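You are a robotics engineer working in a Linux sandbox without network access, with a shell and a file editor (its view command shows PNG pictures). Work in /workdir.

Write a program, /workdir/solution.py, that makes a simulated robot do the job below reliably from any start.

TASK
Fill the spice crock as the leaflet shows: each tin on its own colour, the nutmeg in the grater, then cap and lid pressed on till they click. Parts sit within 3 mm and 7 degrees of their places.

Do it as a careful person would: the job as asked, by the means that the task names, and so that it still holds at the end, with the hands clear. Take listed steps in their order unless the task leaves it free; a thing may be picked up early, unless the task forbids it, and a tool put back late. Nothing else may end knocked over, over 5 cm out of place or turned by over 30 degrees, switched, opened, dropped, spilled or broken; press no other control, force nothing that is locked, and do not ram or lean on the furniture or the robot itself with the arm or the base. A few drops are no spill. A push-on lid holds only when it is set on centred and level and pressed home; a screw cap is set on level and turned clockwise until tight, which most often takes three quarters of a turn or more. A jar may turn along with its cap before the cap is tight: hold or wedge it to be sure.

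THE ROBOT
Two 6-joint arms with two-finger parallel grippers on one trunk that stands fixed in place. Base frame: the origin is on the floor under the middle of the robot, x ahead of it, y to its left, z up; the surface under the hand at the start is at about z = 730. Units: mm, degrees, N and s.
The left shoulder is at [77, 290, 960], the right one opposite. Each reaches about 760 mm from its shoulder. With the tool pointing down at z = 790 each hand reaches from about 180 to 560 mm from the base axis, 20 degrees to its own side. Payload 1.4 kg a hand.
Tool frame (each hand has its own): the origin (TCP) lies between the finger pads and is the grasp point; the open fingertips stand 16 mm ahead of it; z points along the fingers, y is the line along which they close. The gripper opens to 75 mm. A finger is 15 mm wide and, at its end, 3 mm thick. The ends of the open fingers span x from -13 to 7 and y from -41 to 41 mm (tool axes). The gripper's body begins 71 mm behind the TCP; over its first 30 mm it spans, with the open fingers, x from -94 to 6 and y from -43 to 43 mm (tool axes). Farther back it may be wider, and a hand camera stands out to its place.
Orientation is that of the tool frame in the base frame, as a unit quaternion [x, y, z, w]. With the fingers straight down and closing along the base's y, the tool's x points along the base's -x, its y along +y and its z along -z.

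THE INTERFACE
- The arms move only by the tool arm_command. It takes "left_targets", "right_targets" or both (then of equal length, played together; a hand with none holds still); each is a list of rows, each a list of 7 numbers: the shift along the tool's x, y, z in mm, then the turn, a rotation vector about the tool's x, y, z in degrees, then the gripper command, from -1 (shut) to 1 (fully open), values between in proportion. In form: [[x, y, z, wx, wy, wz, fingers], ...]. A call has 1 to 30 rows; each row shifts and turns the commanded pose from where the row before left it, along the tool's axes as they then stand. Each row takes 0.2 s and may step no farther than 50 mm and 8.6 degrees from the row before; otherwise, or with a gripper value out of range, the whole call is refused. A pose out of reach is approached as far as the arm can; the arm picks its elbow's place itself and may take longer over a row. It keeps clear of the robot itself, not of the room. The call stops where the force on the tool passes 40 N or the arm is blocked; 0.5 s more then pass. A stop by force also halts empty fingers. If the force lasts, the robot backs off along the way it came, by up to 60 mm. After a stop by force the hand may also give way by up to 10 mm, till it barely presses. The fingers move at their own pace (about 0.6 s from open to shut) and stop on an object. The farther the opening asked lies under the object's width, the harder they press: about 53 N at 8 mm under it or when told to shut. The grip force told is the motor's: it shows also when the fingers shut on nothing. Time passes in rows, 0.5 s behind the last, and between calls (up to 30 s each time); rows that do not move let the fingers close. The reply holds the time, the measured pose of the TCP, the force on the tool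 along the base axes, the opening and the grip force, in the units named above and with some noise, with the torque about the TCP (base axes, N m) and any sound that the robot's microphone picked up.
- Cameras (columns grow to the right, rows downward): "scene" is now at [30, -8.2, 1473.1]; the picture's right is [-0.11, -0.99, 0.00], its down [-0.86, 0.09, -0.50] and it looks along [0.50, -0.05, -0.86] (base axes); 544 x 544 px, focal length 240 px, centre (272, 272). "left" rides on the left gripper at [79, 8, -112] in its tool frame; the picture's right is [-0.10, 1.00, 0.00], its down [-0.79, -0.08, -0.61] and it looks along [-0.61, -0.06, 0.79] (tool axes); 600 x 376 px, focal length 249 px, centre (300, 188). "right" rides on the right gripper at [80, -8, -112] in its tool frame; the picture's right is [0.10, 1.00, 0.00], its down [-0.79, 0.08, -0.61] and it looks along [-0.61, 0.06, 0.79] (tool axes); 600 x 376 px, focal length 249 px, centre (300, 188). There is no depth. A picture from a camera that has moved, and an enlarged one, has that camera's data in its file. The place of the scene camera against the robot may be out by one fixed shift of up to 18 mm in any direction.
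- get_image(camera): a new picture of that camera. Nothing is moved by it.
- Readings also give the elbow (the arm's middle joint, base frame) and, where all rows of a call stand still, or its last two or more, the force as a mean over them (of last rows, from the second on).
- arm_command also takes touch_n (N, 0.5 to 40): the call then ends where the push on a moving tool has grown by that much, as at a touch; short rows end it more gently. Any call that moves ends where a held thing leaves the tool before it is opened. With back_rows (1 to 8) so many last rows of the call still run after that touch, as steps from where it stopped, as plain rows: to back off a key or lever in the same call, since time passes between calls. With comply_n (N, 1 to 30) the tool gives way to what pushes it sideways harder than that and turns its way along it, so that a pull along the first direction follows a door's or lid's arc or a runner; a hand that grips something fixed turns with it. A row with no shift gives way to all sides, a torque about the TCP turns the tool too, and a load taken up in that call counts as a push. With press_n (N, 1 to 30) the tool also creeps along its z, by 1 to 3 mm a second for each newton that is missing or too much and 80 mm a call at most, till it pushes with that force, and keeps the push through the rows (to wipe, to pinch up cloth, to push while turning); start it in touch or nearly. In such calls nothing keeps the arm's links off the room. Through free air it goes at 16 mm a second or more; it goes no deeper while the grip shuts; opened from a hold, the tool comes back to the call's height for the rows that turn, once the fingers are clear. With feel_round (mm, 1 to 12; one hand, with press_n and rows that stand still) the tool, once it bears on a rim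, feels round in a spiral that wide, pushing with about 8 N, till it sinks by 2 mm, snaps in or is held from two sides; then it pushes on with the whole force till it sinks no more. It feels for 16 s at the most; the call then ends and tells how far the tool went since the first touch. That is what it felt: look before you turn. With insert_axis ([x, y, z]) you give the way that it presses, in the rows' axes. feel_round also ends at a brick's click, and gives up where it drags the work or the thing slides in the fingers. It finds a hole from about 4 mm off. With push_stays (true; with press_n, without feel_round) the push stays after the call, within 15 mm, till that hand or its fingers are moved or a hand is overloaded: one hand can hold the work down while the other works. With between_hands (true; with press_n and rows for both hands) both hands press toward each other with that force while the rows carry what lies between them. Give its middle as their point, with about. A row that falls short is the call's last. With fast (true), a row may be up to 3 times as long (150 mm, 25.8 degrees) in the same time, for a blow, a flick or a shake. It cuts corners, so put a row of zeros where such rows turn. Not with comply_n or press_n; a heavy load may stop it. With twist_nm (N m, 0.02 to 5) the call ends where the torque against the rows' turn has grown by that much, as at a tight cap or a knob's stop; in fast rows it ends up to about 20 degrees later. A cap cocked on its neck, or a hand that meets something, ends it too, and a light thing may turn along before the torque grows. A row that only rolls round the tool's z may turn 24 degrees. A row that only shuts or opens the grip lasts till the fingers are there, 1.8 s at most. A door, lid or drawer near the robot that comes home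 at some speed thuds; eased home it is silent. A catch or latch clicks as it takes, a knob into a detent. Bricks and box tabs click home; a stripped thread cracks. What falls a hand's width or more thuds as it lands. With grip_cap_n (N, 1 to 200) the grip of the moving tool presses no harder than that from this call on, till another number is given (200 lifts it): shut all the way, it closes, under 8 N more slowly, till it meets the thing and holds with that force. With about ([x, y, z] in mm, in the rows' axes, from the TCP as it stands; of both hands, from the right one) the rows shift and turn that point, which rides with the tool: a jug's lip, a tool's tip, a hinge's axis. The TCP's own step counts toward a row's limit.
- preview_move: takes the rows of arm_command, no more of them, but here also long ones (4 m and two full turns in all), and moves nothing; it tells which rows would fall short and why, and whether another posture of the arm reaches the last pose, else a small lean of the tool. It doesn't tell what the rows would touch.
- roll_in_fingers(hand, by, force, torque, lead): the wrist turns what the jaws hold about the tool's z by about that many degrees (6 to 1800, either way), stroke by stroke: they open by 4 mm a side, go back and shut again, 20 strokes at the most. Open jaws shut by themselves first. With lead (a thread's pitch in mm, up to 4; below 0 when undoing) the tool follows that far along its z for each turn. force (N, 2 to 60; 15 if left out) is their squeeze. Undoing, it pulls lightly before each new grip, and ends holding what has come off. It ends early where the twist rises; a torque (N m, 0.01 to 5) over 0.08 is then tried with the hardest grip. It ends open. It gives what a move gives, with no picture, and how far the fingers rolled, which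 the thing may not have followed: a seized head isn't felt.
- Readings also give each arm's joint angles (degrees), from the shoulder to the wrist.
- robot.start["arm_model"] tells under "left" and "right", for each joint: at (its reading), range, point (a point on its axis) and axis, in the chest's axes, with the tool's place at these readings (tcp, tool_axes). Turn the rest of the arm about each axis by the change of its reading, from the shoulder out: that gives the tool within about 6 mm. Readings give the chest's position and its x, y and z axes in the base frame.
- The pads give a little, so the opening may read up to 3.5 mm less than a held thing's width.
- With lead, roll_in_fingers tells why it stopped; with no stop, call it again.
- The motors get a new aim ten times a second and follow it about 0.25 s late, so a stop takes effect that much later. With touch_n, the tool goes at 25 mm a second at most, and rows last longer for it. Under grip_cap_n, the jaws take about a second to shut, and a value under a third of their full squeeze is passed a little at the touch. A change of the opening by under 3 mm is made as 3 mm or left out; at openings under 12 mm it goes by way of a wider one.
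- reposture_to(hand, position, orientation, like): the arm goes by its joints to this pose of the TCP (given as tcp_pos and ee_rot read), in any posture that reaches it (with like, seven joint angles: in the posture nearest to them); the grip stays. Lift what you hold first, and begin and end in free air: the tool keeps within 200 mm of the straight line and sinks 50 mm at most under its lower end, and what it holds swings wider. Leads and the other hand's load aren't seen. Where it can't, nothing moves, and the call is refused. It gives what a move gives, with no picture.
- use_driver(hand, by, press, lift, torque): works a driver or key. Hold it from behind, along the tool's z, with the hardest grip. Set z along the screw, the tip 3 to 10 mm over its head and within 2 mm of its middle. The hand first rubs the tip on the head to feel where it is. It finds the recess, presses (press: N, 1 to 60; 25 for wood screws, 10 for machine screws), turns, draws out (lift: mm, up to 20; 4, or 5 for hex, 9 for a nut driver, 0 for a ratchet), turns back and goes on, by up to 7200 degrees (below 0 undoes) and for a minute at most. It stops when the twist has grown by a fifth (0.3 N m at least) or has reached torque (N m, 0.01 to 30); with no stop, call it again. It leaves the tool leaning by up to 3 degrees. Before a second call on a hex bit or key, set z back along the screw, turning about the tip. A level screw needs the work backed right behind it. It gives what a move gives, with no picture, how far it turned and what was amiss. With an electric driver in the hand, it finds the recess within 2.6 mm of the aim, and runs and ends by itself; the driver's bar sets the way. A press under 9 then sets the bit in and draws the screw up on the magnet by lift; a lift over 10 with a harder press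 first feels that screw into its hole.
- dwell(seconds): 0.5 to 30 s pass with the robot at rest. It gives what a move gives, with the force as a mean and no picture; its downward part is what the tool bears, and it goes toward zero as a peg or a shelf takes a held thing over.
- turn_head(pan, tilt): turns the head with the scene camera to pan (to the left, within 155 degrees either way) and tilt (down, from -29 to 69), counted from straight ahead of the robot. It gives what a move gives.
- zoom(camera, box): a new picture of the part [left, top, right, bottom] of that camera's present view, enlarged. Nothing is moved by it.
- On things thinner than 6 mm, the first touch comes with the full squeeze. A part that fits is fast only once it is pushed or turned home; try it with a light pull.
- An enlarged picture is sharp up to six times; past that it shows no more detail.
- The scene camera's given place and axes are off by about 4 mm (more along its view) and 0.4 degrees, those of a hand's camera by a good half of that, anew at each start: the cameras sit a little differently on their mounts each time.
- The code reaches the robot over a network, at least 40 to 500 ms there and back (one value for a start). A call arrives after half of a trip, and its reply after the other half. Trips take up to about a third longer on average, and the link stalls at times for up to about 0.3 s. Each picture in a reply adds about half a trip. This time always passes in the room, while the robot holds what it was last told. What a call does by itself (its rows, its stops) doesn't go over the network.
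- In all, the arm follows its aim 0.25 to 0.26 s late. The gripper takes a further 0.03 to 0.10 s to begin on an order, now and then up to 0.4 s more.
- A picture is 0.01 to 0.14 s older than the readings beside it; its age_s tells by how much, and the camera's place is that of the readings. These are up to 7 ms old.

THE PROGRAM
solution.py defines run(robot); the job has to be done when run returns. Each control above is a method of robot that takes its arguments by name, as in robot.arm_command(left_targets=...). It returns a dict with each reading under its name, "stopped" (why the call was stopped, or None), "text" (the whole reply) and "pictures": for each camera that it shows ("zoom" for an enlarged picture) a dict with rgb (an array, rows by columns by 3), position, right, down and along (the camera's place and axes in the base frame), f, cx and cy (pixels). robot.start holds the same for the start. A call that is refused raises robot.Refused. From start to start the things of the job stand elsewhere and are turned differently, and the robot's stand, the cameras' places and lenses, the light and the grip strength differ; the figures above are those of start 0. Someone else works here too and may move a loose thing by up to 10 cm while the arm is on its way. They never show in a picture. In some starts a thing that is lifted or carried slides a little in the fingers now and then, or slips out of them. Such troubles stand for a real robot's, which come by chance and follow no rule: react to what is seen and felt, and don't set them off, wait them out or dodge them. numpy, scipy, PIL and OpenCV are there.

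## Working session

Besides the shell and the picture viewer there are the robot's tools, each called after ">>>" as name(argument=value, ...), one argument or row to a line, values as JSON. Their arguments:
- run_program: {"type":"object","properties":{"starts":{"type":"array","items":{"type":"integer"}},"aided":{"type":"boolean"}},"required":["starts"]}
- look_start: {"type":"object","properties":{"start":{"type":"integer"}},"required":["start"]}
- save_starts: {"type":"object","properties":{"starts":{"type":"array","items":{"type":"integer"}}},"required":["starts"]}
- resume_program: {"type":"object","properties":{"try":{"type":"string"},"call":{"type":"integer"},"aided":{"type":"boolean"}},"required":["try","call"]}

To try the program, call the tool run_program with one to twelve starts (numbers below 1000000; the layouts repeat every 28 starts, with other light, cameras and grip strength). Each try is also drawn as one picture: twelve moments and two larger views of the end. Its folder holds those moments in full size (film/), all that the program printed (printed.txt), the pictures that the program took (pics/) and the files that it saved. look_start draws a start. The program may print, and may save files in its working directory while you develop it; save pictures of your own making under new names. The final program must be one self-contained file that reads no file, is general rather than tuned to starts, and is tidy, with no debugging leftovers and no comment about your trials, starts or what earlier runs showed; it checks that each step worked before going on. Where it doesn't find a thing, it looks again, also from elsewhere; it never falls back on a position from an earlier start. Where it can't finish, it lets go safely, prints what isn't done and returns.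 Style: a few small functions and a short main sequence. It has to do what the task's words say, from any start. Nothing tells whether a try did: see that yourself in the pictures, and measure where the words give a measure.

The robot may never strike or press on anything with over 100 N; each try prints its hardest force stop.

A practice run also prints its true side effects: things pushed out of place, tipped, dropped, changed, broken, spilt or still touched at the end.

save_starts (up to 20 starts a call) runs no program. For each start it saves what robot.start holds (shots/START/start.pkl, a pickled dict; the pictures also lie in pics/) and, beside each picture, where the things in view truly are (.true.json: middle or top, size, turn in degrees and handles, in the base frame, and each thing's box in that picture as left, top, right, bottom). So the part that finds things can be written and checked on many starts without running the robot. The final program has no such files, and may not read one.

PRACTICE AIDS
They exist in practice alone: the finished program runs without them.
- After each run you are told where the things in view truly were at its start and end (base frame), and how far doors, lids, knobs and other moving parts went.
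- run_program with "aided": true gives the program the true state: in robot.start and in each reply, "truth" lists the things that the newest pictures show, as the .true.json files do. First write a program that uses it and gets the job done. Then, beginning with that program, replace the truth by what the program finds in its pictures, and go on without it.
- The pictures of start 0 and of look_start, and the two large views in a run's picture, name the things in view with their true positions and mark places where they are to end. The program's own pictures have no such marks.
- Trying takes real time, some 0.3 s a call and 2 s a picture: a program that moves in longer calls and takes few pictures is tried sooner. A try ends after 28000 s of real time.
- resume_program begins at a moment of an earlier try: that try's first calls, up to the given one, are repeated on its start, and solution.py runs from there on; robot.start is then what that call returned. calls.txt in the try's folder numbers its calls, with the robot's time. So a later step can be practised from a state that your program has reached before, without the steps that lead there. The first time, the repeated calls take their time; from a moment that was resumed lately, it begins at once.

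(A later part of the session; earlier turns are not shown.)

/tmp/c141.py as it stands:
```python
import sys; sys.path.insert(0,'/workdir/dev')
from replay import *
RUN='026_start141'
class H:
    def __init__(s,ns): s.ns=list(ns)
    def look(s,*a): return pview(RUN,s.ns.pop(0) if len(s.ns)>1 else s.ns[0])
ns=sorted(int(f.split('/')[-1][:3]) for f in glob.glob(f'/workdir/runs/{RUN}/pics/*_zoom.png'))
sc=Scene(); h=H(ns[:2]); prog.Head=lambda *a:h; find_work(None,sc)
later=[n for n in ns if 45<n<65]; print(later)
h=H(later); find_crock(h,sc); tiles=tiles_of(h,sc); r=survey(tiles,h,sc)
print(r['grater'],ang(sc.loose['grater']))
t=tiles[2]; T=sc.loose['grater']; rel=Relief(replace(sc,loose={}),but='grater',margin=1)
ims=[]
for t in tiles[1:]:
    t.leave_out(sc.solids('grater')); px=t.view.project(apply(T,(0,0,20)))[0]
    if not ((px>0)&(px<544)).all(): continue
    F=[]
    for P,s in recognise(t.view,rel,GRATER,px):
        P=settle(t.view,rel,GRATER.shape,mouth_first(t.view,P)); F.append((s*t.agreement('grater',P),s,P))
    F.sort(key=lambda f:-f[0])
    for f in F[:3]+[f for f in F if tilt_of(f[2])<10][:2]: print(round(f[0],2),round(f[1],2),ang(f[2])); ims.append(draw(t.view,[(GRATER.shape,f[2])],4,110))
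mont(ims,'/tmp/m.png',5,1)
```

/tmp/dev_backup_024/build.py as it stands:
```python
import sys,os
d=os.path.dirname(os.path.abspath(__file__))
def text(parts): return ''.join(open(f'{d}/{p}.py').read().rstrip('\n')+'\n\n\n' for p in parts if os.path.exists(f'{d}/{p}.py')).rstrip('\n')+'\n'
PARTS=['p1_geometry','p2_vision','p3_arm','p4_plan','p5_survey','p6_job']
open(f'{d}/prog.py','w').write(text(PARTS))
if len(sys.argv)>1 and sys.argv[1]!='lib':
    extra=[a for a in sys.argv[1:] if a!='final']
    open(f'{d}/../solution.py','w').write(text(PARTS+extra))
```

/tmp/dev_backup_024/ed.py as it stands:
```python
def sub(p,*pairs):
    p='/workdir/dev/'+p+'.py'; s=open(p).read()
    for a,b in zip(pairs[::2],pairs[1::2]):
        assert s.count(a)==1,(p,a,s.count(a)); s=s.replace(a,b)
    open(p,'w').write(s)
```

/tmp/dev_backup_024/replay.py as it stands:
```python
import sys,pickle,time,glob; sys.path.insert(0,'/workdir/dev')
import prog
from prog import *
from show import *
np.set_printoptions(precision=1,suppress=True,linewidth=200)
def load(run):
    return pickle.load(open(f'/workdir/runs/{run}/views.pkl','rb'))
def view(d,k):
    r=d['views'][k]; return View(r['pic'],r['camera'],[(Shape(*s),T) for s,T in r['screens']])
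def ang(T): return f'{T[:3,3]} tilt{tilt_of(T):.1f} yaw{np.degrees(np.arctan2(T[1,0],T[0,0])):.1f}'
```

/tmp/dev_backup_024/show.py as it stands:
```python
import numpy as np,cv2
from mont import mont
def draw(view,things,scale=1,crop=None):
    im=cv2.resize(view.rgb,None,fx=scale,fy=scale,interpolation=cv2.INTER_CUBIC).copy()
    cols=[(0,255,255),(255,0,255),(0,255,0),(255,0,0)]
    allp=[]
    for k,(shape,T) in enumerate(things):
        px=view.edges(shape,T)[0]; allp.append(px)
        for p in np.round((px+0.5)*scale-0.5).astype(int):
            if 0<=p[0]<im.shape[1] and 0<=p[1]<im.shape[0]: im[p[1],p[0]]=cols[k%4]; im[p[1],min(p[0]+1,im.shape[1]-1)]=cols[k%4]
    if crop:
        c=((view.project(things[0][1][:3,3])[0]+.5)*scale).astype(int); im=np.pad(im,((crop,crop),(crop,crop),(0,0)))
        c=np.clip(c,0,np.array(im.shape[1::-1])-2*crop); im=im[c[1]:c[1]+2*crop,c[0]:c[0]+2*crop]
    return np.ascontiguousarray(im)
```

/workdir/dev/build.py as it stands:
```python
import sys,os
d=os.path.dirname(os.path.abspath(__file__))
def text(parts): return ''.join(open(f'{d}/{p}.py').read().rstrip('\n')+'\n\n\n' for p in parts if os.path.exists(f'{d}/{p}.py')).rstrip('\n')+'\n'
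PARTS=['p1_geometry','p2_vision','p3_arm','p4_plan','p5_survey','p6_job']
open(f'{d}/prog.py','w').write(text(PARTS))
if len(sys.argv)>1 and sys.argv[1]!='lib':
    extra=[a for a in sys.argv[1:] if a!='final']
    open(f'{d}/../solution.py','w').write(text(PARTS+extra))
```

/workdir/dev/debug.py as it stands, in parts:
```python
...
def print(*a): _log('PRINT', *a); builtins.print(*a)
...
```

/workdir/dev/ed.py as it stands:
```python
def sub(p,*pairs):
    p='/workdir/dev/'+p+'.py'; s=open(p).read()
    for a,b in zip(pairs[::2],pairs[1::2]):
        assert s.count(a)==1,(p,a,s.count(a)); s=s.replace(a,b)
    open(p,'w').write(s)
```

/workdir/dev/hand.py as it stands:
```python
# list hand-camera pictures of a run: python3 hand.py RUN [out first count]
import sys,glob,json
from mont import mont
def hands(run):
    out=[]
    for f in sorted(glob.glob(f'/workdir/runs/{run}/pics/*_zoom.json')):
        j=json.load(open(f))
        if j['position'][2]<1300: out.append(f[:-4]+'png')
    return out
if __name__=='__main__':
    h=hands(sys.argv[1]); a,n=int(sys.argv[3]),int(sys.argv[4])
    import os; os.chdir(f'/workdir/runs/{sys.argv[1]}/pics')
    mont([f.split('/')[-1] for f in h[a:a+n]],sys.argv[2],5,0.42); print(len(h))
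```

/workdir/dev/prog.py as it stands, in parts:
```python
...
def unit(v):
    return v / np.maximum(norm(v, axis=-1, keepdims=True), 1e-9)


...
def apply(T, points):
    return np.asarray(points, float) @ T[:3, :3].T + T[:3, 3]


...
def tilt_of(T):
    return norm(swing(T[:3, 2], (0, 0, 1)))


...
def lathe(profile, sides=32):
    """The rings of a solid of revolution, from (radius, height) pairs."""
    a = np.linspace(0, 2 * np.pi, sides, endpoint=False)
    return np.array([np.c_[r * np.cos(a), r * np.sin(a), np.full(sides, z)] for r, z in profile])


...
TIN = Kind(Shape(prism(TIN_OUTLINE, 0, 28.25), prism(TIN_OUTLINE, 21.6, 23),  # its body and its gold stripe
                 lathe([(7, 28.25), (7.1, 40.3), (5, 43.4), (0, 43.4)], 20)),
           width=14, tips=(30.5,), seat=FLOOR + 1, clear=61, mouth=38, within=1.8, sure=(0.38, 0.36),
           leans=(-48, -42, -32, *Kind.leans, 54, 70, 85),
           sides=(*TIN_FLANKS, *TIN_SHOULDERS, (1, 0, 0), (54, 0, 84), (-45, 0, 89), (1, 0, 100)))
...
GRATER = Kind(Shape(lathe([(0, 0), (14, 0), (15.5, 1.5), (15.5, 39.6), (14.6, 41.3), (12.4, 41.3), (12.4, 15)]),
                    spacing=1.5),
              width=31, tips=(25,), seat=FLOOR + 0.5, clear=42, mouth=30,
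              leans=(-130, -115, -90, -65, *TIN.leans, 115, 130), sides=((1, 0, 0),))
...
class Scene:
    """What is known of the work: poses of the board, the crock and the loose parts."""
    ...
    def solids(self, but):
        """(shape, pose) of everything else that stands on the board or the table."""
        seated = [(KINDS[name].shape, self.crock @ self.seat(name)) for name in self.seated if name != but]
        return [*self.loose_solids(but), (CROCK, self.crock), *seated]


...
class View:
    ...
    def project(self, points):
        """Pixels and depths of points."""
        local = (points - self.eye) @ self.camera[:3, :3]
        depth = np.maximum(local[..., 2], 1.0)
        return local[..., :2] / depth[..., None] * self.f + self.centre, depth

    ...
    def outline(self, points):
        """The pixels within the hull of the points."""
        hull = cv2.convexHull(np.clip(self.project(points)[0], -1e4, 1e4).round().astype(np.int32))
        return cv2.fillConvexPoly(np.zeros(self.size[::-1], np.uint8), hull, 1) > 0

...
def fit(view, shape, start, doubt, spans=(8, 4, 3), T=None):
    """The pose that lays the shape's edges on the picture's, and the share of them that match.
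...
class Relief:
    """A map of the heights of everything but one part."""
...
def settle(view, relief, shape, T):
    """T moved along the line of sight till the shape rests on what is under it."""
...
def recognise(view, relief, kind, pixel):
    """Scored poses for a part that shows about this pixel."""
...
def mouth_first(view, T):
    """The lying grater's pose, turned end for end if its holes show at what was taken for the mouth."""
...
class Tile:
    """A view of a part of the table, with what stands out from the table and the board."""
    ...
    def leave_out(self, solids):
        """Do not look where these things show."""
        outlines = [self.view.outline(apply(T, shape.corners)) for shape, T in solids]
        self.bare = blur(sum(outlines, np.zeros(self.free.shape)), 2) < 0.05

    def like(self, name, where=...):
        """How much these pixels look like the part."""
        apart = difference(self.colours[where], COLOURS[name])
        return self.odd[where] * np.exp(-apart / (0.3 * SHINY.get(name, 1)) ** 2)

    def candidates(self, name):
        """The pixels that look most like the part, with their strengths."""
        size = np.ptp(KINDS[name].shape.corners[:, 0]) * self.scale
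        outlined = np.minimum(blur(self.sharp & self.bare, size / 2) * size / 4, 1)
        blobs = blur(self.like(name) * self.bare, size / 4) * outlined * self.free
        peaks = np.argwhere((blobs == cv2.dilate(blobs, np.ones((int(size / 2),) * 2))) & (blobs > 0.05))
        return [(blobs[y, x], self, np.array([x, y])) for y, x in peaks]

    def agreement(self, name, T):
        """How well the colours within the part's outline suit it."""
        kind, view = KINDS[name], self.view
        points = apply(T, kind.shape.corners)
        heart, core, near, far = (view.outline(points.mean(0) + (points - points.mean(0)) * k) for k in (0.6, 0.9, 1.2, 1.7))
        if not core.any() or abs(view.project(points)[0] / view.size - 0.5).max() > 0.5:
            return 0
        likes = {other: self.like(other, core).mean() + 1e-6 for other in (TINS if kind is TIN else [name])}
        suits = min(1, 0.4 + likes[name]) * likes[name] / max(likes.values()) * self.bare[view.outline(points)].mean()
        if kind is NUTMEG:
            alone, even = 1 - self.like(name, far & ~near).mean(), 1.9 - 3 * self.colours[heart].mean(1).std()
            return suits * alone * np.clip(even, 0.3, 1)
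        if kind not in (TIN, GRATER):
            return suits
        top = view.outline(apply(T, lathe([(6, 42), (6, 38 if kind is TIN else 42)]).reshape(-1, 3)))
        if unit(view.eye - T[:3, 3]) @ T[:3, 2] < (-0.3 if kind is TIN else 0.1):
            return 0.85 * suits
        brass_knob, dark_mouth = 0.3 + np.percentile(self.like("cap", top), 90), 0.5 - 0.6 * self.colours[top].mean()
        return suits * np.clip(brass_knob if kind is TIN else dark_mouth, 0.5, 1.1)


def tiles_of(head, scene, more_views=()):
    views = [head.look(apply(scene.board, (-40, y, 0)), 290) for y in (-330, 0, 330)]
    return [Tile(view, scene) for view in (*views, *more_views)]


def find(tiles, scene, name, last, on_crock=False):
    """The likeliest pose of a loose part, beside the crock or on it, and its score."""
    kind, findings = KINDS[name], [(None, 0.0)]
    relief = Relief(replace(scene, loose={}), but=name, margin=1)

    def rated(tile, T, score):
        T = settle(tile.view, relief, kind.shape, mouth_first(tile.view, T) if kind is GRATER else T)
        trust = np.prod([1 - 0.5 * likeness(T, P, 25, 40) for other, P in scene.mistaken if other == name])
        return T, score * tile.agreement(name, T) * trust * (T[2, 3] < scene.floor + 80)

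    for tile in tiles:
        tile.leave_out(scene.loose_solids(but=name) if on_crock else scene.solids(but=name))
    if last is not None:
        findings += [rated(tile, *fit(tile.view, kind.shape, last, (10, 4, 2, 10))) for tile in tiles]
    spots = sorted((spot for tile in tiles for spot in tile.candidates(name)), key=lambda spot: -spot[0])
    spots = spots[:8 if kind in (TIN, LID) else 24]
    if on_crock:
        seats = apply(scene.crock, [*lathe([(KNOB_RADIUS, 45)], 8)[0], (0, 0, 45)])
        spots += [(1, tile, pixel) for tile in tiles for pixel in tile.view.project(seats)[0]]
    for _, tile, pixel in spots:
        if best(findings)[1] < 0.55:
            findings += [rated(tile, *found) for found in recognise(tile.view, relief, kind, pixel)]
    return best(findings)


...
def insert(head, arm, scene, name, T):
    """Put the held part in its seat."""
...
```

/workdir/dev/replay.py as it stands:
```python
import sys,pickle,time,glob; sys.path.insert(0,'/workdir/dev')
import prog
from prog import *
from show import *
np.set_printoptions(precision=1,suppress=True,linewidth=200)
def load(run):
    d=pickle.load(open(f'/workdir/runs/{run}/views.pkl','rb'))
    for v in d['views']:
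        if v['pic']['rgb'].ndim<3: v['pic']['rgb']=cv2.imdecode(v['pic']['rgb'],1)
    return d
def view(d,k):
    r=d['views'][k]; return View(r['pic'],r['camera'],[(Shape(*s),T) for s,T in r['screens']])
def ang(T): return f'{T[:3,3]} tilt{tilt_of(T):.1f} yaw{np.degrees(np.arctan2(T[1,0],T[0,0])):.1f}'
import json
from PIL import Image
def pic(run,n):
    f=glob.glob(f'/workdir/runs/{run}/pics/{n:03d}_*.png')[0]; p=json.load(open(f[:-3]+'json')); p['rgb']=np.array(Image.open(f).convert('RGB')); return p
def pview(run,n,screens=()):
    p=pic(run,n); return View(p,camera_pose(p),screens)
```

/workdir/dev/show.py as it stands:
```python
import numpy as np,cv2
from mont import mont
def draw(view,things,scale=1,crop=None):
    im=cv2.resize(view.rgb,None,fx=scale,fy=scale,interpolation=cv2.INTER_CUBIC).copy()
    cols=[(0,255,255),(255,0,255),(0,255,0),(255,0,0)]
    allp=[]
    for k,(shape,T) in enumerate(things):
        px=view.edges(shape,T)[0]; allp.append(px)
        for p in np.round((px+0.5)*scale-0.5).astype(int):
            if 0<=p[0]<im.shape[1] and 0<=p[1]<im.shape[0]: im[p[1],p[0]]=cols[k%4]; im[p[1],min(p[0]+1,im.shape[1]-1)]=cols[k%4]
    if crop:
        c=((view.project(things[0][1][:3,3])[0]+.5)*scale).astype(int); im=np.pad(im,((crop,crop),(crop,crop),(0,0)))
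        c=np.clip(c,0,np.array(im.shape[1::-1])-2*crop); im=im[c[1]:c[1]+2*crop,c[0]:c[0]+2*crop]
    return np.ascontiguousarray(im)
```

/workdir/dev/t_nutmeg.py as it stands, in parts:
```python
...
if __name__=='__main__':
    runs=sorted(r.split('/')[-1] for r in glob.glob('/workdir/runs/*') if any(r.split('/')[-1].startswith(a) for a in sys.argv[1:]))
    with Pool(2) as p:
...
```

View /tmp/m.png

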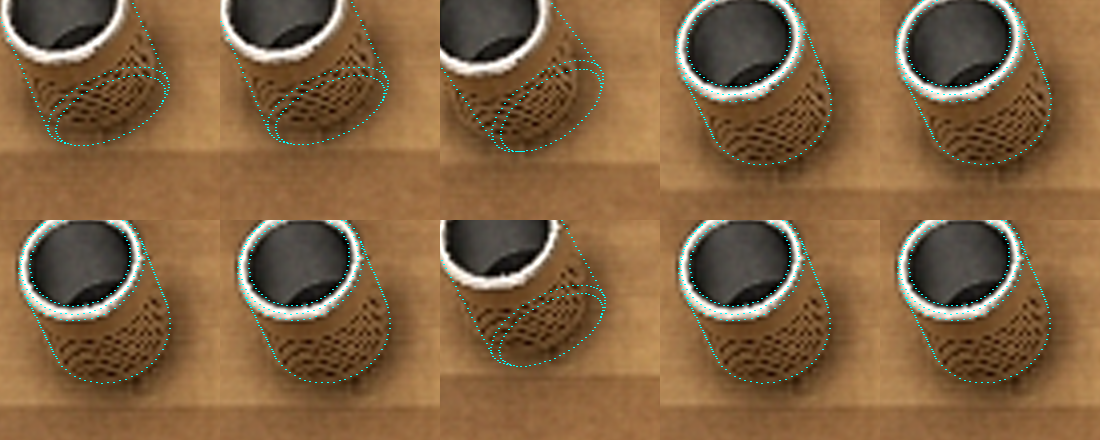

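```bash
cd /workdir/dev; cat > t_grater.py <<'EOF'
from replay import *
import os
from multiprocessing import Pool
def feats(tile,T,score):
    v=tile.view; a=tile.agreement('grater',T)
    if a==0: return None
    top=v.outline(apply(T,lathe([(6,42)]).reshape(-1,3))); wide=v.outline(apply(T,lathe([(10,42)]).reshape(-1,3)))
    facing=unit(v.eye-T[:3,3])@T[:3,2]; m=tile.colours[top].mean() if top.any() else 0
    old=0.85 if facing<0.1 else np.clip(0.5-0.6*m,0.5,1.1)
    px=np.clip(v.project(apply(T,lathe([(13.6,41.3)])[0]))[0].round().astype(int),0,v.size-1)
    rim=tile.colours[px[:,1],px[:,0]].mean(1)
    return dict(T=T,score=score,suits=a/old,facing=facing,mouth=m,wide=tile.colours[wide].mean() if wide.any() else 0,rim=np.median(rim),rimlo=np.percentile(rim,20))
def findings(tiles,sc):
    rel=Relief(replace(sc,loose={}),but='grater',margin=1); F=[]
    for t in tiles: t.leave_out(sc.solids('grater'))
    spots=sorted((s for t in tiles for s in t.candidates('grater')),key=lambda s:-s[0])[:24]
    for k,(_,t,px) in enumerate(spots):
        for P,s in recognise(t.view,rel,GRATER,px):
            P=settle(t.view,rel,GRATER.shape,mouth_first(t.view,P)); f=feats(t,P,s)
            if f and s>0.2: f['k']=k; F.append(f)
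    return F
def one(run):
    if not os.path.exists(f'/workdir/runs/{run}/views.pkl'): return []
    d=pickle.load(open(f'/workdir/runs/{run}/views.pkl','rb')); out=[]; last=None
    for k,v in enumerate(d['views']):
        if 'scene' not in v or v['scene'][4]: continue
        tr=next((d['views'][k+i]['truth'].get('grater') for i in (2,1,0) if d['views'][k+i]['truth'].get('grater')),None)
        if not tr or 'centre' not in tr or last==tuple(tr['centre']) or len(out)>2: continue
        last=tuple(tr['centre']); b,c,bays,loose,seated=v['scene']; sc=Scene(b,c,bays,{n:T for n,T in loose.items() if n not in('grater','nutmeg')},[])
        for i in range(3):
            p=d['views'][k+i]['pic']
            if p['rgb'].ndim<3: p['rgb']=cv2.imdecode(p['rgb'],1)
        crock=next(x['truth']['crock']['centre'] for x in d['views'][k::-1] if 'crock' in x['truth'])
        true=np.array(tr['centre'])-crock+c[:3,3]+(0,0,17)
        out.append((run,k,true,tr['tilt'],findings([Tile(view(d,k+i),sc) for i in range(3)],sc)))
    return out
if __name__=='__main__':
    runs=sorted(r.split('/')[-1] for r in glob.glob('/workdir/runs/*') if any(r.split('/')[-1].startswith(a) for a in sys.argv[1:]))
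    with Pool(2,maxtasksperchild=1) as p: A=[x for r in p.imap(one,runs) for x in r]
    pickle.dump(A,open('/tmp/grater.pkl','wb')); print(len(A))
EOF
time OMP_NUM_THREADS=1 timeout 575 python3 t_grater.py 018 019 022 024 025
```

```text
73
real	4m7.009s
user	7m52.436s
sys	0m9.205s
```

```bash
cd /workdir/dev; cat > /tmp/gv.py <<'EOF'
import sys; sys.path.insert(0,'/workdir/dev')
from replay import *
np.set_printoptions(precision=2)
A=pickle.load(open('/tmp/grater.pkl','rb'))
def right(f,true,tilt): return norm((apply(f['T'],(0,0,20.6))-true)[:2])<12 and abs(min(tilt_of(f['T']),180-tilt_of(f['T']))-min(tilt,180-tilt))<15
def test(name,fac):
    M=[]
    for run,k,true,tilt,F in A:
        s=[(f['score']*f['suits']*fac(f),right(f,true,tilt)) for f in F]
        g=max([x for x,r in s if r],default=0); b=max([x for x,r in s if not r],default=0.01); M.append((g/b,g,run[:3]+'_'+run[9:],k,tilt))
    M=[m for m in sorted(M) if m[1]>0]
    print(name,'n',len(M),'wrong',sum(m[0]<1 for m in M),'<1.2',sum(m[0]<1.2 for m in M),'min true',round(min(m[1] for m in M),2),[(round(float(m[0]),2),m[2],m[3],m[4]) for m in M[:6]])
test('old',lambda f:.85 if f['facing']<.1 else np.clip(.5-.6*f['mouth'],.5,1.1))
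test('none',lambda f:1)
test('clip.75',lambda f:.85 if f['facing']<.1 else np.clip(.5-.6*f['mouth'],.75,1.1))
for a,b in ((.5,.4),(.5,.3),(.6,.3),(.5,.5)):
  for side in (.85,.75):
    test(f'rim {a} {b} {side}',lambda f:side if f['facing']<.1 else np.clip(a+b*(f['rimlo']-f['mouth']),.5,1.1))
T=[(f['mouth'],f['rim'],f['rimlo'],f['facing'],tilt) for run,k,true,tilt,F in A for f in sorted([f for f in F if right(f,true,tilt)],key=lambda f:-f['score'])[:1] if f['facing']>.1]
T=np.array(T); print(np.percentile(T[T[:,4]<40],(0,10,50,90,100),axis=0)); print(T[T[:,4]>40])
EOF
python3 /tmp/gv.py
```

```text
old n 69 wrong 2 <1.2 7 min true 0.24 [(0.79, '025_115', 20, 90), (0.94, '022_82', 30, 0), (1.01, '022_68', 30, 0), (1.01, '024_103', 12, 0), (1.02, '024_85', 21, 0), (1.14, '022_69', 12, 0)]
none n 69 wrong 2 <1.2 10 min true 0.28 [(0.79, '025_115', 20, 90), (0.98, '022_82', 30, 0), (1.01, '024_103', 12, 0), (1.03, '024_85', 21, 0), (1.04, '022_68', 30, 0), (1.1, '018_3', 12, 0)]
clip.75 n 69 wrong 2 <1.2 7 min true 0.24 [(0.79, '025_115', 20, 90), (0.95, '022_82', 30, 0), (1.01, '024_103', 12, 0), (1.03, '024_85', 21, 0), (1.04, '022_68', 30, 0), (1.14, '022_69', 12, 0)]
rim 0.5 0.4 0.85 n 69 wrong 5 <1.2 9 min true 0.24 [(0.79, '025_115', 20, 90), (0.95, '019_26', 22, 90), (0.97, '022_68', 30, 0), (0.97, '025_110', 21, 90), (1.0, '019_25', 21, 90), (1.03, '022_82', 30, 0)]
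rim 0.5 0.4 0.75 n 69 wrong 2 <1.2 6 min true 0.21 [(0.79, '025_115', 20, 90), (0.97, '022_68', 30, 0), (1.03, '022_82', 30, 0), (1.08, '019_26', 22, 90), (1.1, '025_110', 21, 90), (1.13, '019_25', 21, 90)]
rim 0.5 0.3 0.85 n 69 wrong 5 <1.2 10 min true 0.24 [(0.79, '025_115', 20, 90), (0.91, '025_110', 21, 90), (0.95, '019_26', 22, 90), (0.97, '019_25', 21, 90), (0.98, '022_68', 30, 0), (1.02, '022_68', 21, 90)]
rim 0.5 0.3 0.75 n 69 wrong 2 <1.2 7 min true 0.21 [(0.79, '025_115', 20, 90), (0.98, '022_68', 30, 0), (1.03, '022_82', 30, 0), (1.03, '025_110', 21, 90), (1.08, '019_26', 22, 90), (1.09, '019_25', 21, 90)]
rim 0.6 0.3 0.85 n 69 wrong 2 <1.2 8 min true 0.24 [(0.79, '025_115', 20, 90), (0.99, '022_68', 30, 0), (1.02, '022_82', 30, 0), (1.05, '025_110', 21, 90), (1.1, '019_26', 22, 90), (1.14, '019_25', 21, 90)]
rim 0.6 0.3 0.75 n 69 wrong 2 <1.2 5 min true 0.21 [(0.79, '025_115', 20, 90), (0.99, '022_68', 30, 0), (1.02, '022_82', 30, 0), (1.18, '024_85', 21, 0), (1.19, '025_110', 21, 90), (1.25, '019_26', 22, 90)]
rim 0.5 0.5 0.85 n 69 wrong 2 <1.2 8 min true 0.24 [(0.79, '025_115', 20, 90), (0.95, '019_26', 22, 90), (1.03, '019_25', 21, 90), (1.03, '025_110', 21, 90), (1.04, '022_82', 30, 0), (1.07, '022_68', 30, 0)]
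rim 0.5 0.5 0.75 n 69 wrong 1 <1.2 6 min true 0.21 [(0.79, '025_115', 20, 90), (1.04, '022_82', 30, 0), (1.07, '022_68', 30, 0), (1.08, '019_26', 22, 90), (1.17, '019_25', 21, 90), (1.17, '025_110', 21, 90)]
[[-1.28  0.14 -1.67  0.58  0.  ]
 [-1.19  0.98  0.37  0.69  0.  ]
 [-0.92  1.2   0.94  0.77  0.  ]
 [-0.42  1.38  1.13  0.84  0.  ]
 [-0.12  1.47  1.21  0.92  0.  ]]
[[-1.72 -1.03 -1.32  0.29 90.  ]
 [-1.75 -0.68 -1.57  0.41 90.  ]
 [-1.54 -0.58 -1.32  0.22 90.  ]
 [-1.38 -0.78 -1.46  0.37 90.  ]
 [-1.18 -0.59 -0.9   0.18 90.  ]
 [-1.63 -1.03 -1.28  0.22 90.  ]
 [-1.67 -0.64 -1.17  0.39 90.  ]
 [-1.7  -0.64 -0.91  0.33 90.  ]
 [-1.72 -0.79 -1.72  0.4  90.  ]
 [-1.32 -0.56 -0.98  0.31 90.  ]
 [-1.16 -0.39 -1.13  0.17 90.  ]
 [-1.67 -0.68 -1.55  0.26 90.  ]
 [-1.63 -0.63 -1.79  0.54 90.  ]]
```

```bash
cd /workdir/dev; sed -i '/^test(.none/,$d' /tmp/gv.py; cat >> /tmp/gv.py <<'EOF'
old=lambda f:.85 if f['facing']<.1 else np.clip(.5-.6*f['mouth'],.5,1.1)
new=lambda f,k=.4:.85 if f['facing']<.1 else np.clip(.5-.6*f['mouth']+k*max(f['rimlo'],0),.5,1.1)
test('rim+',new)
test('old sq',lambda f:old(f)*f['score']/.5)
test('rim+ sq',lambda f:new(f)*f['score']/.5)
test('rim+ sqrt suits',lambda f:new(f)/f['suits']**.5)
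test('rim+ 1.3',lambda f:.85 if f['facing']<.1 else np.clip(.5-.6*f['mouth'],.5,1.1)+.25*np.clip(f['rimlo'],0,1))
test('rim+ 1.4',lambda f:.85 if f['facing']<.1 else np.clip(.5-.6*f['mouth'],.5,1.1)+.4*np.clip(f['rimlo'],0,1))
for run,k,true,tilt,F in A:
    if (run[:3]+'_'+run[9:],k) in (('022_82',30),('022_68',30),('024_103',12),('024_85',21),('025_115',20),('022_69',12)):
        print(run,k,true,tilt)
        F=sorted(F,key=lambda f:-f['score']*f['suits']*old(f))
        for f in [f for f in F if right(f,true,tilt)][:1]+[f for f in F if not right(f,true,tilt)][:2]: print('   ',ang(f['T']),{k:round(float(v),2) for k,v in f.items() if k!='T'})
print([(run,k,true,tilt) for run,k,true,tilt,F in A if not any(right(f,true,tilt) for f in F)])
EOF
python3 /tmp/gv.py
```

```text
old n 69 wrong 2 <1.2 7 min true 0.24 [(0.79, '025_115', 20, 90), (0.94, '022_82', 30, 0), (1.01, '022_68', 30, 0), (1.01, '024_103', 12, 0), (1.02, '024_85', 21, 0), (1.14, '022_69', 12, 0)]
rim+ n 69 wrong 2 <1.2 4 min true 0.24 [(0.79, '025_115', 20, 90), (0.98, '022_68', 30, 0), (1.01, '024_103', 12, 0), (1.02, '022_82', 30, 0), (1.22, '024_85', 21, 0), (1.25, '025_89', 12, 90)]
old sq n 69 wrong 3 <1.2 5 min true 0.16 [(0.74, '025_115', 20, 90), (0.92, '022_82', 30, 0), (0.98, '022_68', 30, 0), (1.02, '024_103', 12, 0), (1.05, '024_85', 21, 0), (1.41, '018_3', 12, 0)]
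rim+ sq n 69 wrong 3 <1.2 4 min true 0.16 [(0.74, '025_115', 20, 90), (0.98, '022_68', 30, 0), (1.0, '022_82', 30, 0), (1.02, '024_103', 12, 0), (1.25, '024_85', 21, 0), (1.48, '018_3', 12, 0)]
rim+ sqrt suits n 69 wrong 2 <1.2 4 min true 0.26 [(0.86, '025_115', 20, 90), (0.95, '022_68', 30, 0), (1.01, '024_103', 12, 0), (1.02, '022_82', 30, 0), (1.22, '024_85', 21, 0), (1.25, '025_89', 12, 90)]
rim+ 1.3 n 69 wrong 2 <1.2 4 min true 0.24 [(0.79, '025_115', 20, 90), (0.99, '022_82', 30, 0), (1.03, '022_68', 30, 0), (1.15, '024_85', 21, 0), (1.2, '024_103', 12, 0), (1.25, '025_89', 12, 90)]
rim+ 1.4 n 69 wrong 1 <1.2 3 min true 0.24 [(0.79, '025_115', 20, 90), (1.02, '022_82', 30, 0), (1.04, '022_68', 30, 0), (1.22, '024_85', 21, 0), (1.25, '025_89', 12, 90), (1.32, '024_103', 12, 0)]
022_start68 30 [ 308.53 -154.72  759.78] 0
    [ 308.6  -155.64  738.91] tilt0.3 yaw0.6 {'score': 0.67, 'suits': 0.92, 'facing': 0.92, 'mouth': -0.12, 'wide': -0.23, 'rim': 1.38, 'rimlo': 1.1, 'k': 5.0}
    [ 323.68 -162.68  744.71] tilt25.4 yaw-0.8 {'score': 0.69, 'suits': 0.86, 'facing': 1.0, 'mouth': -0.15, 'wide': -0.26, 'rim': 1.38, 'rimlo': 0.96, 'k': 12.0}
    [ 323.94 -162.63  744.79] tilt25.8 yaw-4.1 {'score': 0.67, 'suits': 0.86, 'facing': 1.0, 'mouth': -0.15, 'wide': -0.26, 'rim': 1.38, 'rimlo': 1.33, 'k': 12.0}
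022_start69 12 [428.57 310.98 765.  ] 0
    [425.91 310.8  744.26] tilt0.7 yaw-1.1 {'score': 0.59, 'suits': 1.0, 'facing': 0.82, 'mouth': -0.48, 'wide': -0.61, 'rim': 1.29, 'rimlo': 1.03, 'k': 3.0}
    [445.95 324.98 759.58] tilt89.8 yaw-151.2 {'score': 0.46, 'suits': 1.0, 'facing': 0.59, 'mouth': -0.68, 'wide': -0.69, 'rim': -0.64, 'rimlo': -0.74, 'k': 3.0}
    [445.91 324.92 759.57] tilt89.6 yaw-134.8 {'score': 0.44, 'suits': 1.0, 'facing': 0.6, 'mouth': -0.67, 'wide': -0.69, 'rim': -0.64, 'rimlo': -0.75, 'k': 3.0}
022_start82 30 [320.11 123.96 760.94] 0
    [319.52 122.01 740.01] tilt0.3 yaw-0.4 {'score': 0.57, 'suits': 1.0, 'facing': 0.92, 'mouth': -0.4, 'wide': -0.5, 'rim': 0.98, 'rimlo': 0.74, 'k': 0.0}
    [340.22 124.59 747.34] tilt32.4 yaw1.0 {'score': 0.58, 'suits': 1.0, 'facing': 0.98, 'mouth': -0.46, 'wide': -0.53, 'rim': 0.9, 'rimlo': 0.56, 'k': 8.0}
    [340.32 125.03 747.39] tilt32.6 yaw0.7 {'score': 0.56, 'suits': 1.0, 'facing': 0.98, 'mouth': -0.46, 'wide': -0.53, 'rim': 0.9, 'rimlo': 0.56, 'k': 8.0}
024_start103 12 [612.96 489.17 772.91] 0
    [605.14 485.83 752.15] tilt1.3 yaw0.5 {'score': 0.5, 'suits': 1.0, 'facing': 0.68, 'mouth': -1.28, 'wide': -1.38, 'rim': 1.03, 'rimlo': 0.79, 'k': 2.0}
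    [598.71 479.74 754.44] tilt10.8 yaw-1.4 {'score': 0.5, 'suits': 1.0, 'facing': 0.55, 'mouth': -1.29, 'wide': -1.41, 'rim': 0.1, 'rimlo': -0.59, 'k': 2.0}
    [598.94 480.02 754.36] tilt10.5 yaw0.4 {'score': 0.49, 'suits': 1.0, 'facing': 0.56, 'mouth': -1.29, 'wide': -1.41, 'rim': 0.11, 'rimlo': -0.64, 'k': 2.0}
024_start85 21 [361.54 155.58 748.12] 0
    [362.81 155.92 727.27] tilt0.4 yaw-1.1 {'score': 0.61, 'suits': 1.0, 'facing': 0.9, 'mouth': -0.35, 'wide': -0.5, 'rim': 0.96, 'rimlo': 0.82, 'k': 9.0}
    [386.56 160.26 735.44] tilt37.1 yaw-0.2 {'score': 0.59, 'suits': 1.0, 'facing': 0.98, 'mouth': -0.36, 'wide': -0.52, 'rim': 0.95, 'rimlo': 0.41, 'k': 2.0}
    [342.76 146.62 743.32] tilt91.1 yaw-154.3 {'score': 0.41, 'suits': 1.0, 'facing': -0.44, 'mouth': -0.15, 'wide': -0.18, 'rim': 0.47, 'rimlo': -0.12, 'k': 1.0}
025_start115 20 [560.35 308.18 762.83] 90
    [543.25 292.71 762.11] tilt85.6 yaw57.5 {'score': 0.33, 'suits': 0.85, 'facing': -0.54, 'mouth': 1.0, 'wide': 0.94, 'rim': 0.87, 'rimlo': 0.2, 'k': 2.0}
    [ 625.04 -156.71  750.64] tilt90.4 yaw-95.1 {'score': 0.35, 'suits': 1.0, 'facing': 0.07, 'mouth': 1.02, 'wide': 1.0, 'rim': 1.01, 'rimlo': 0.95, 'k': 1.0}
    [ 625.01 -156.8   750.73] tilt90.5 yaw-91.0 {'score': 0.34, 'suits': 1.0, 'facing': 0.07, 'mouth': 1.02, 'wide': 1.0, 'rim': 1.02, 'rimlo': 0.95, 'k': 1.0}
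[('025_start119', 20, array([436.96,  73.8 , 772.5 ]), 77), ('025_start119', 28, array([422.57,  88.07, 767.5 ]), 90), ('025_start122', 20, array([476.22, -17.73, 785.13]), 19), ('025_start122', 96, array([481.24, -17.73, 785.13]), 72)]
```

```bash
cd /workdir/dev && cat > /tmp/e5.py <<'EOF'
import sys; sys.path.insert(0,'/workdir/dev')
from ed import sub
sub('p5_survey','''        top = view.outline(apply(T, lathe([(6, 42), (6, 38 if kind is TIN else 42)]).reshape(-1, 3)))
        if unit(view.eye - T[:3, 3]) @ T[:3, 2] < (-0.3 if kind is TIN else 0.1):
            return 0.85 * suits
        brass_knob, dark_mouth = 0.3 + np.percentile(self.like("cap", top), 90), 0.5 - 0.6 * self.colours[top].mean()
        return suits * np.clip(brass_knob if kind is TIN else dark_mouth, 0.5, 1.1)
''','''        if unit(view.eye - T[:3, 3]) @ T[:3, 2] < (-0.3 if kind is TIN else 0.1):
            return 0.85 * suits
        return suits * np.clip(self.brass_knob(T) if kind is TIN else self.dark_mouth(T), 0.5, 1.1)

    def brass_knob(self, T):
        """How well the knob of a tin at T shows."""
        knob = self.view.outline(apply(T, lathe([(6, 38), (6, 42)]).reshape(-1, 3)))
        return 0.3 + np.percentile(self.like("cap", knob), 90)

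    def dark_mouth(self, T):
        """How well the dark mouth of a grater at T shows within its bright rim."""
        mouth, rim = apply(T, lathe([(6, 42), (13.6, 41.3)]))
        x, y = np.minimum(self.view.project(rim)[0].round().astype(int), self.view.size - 1).T
        shine = max(np.percentile(self.colours[y, x].mean(1), 20), 0)
        return 0.5 - 0.6 * self.colours[self.view.outline(mouth)].mean() + 0.4 * shine
''',
'''    if last is not None:
        findings += [rated(tile, *fit(tile.view, kind.shape, last, (10, 4, 2, 10))) for tile in tiles]
''','''    for tile in tiles if last is not None else ():  # it most likely lies as it did before
        T, score = fit(tile.view, kind.shape, last, (10, 4, 2, 10))
        findings.append(rated(tile, T, 1.2 * score))
''')
EOF
python3 /tmp/e5.py && python3 build.py lib && python3 /tmp/c141.py | head -3; python3 hand.py 026_start159 /tmp/a.png 38 30
```

```text
[54, 56, 57, 58, 59, 60]
0.5400526844894973 [391.9 183.  752.7] tilt29.7 yaw1.5
0.54 0.55 [375.8 174.7 746.1] tilt1.0 yaw0.8
108
```

View /tmp/a.png

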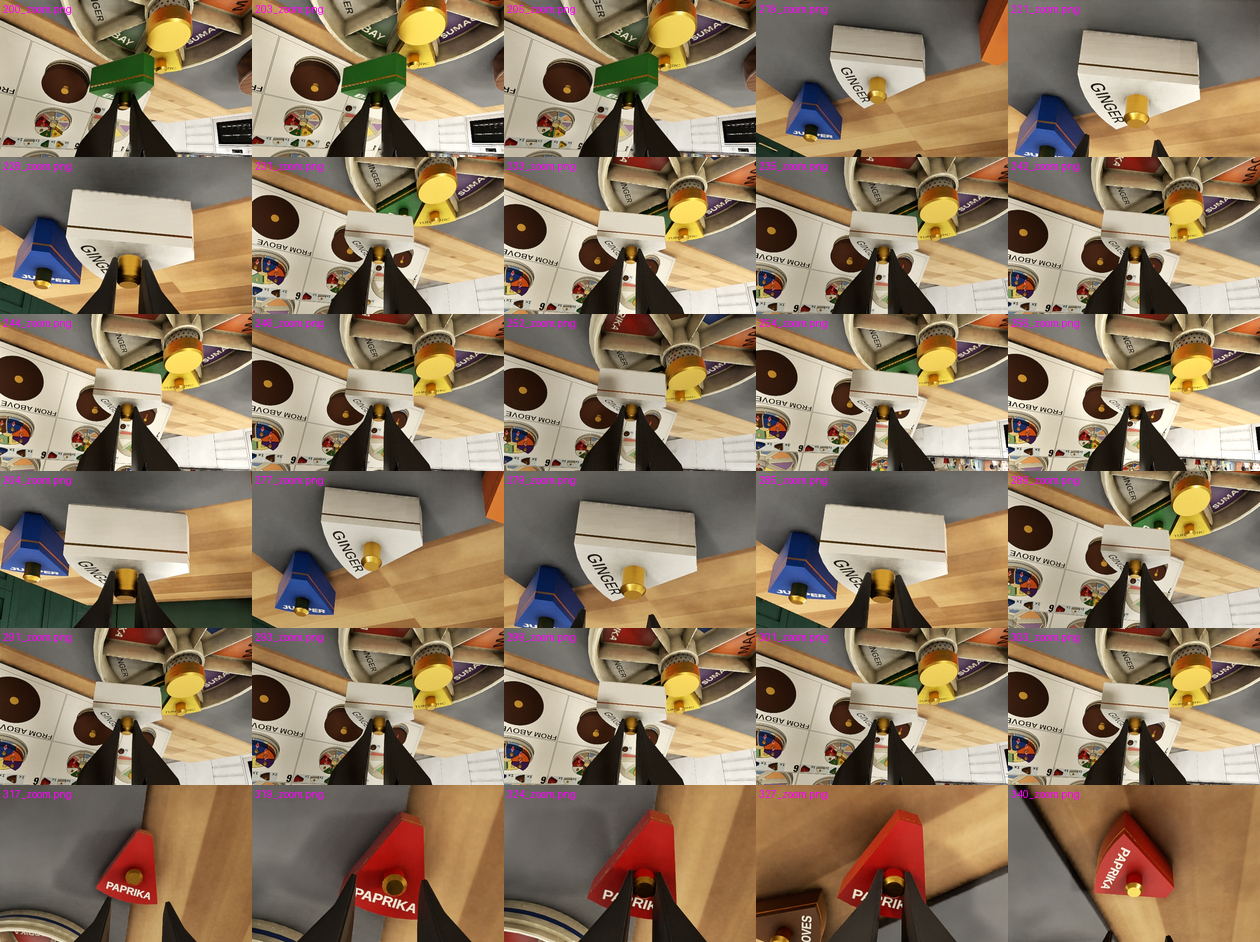

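```bash
cd /workdir/dev && python3 build.py final && cp ../solution.py final_v2.txt && python3 build.py debug
```

```text
(no output)
```

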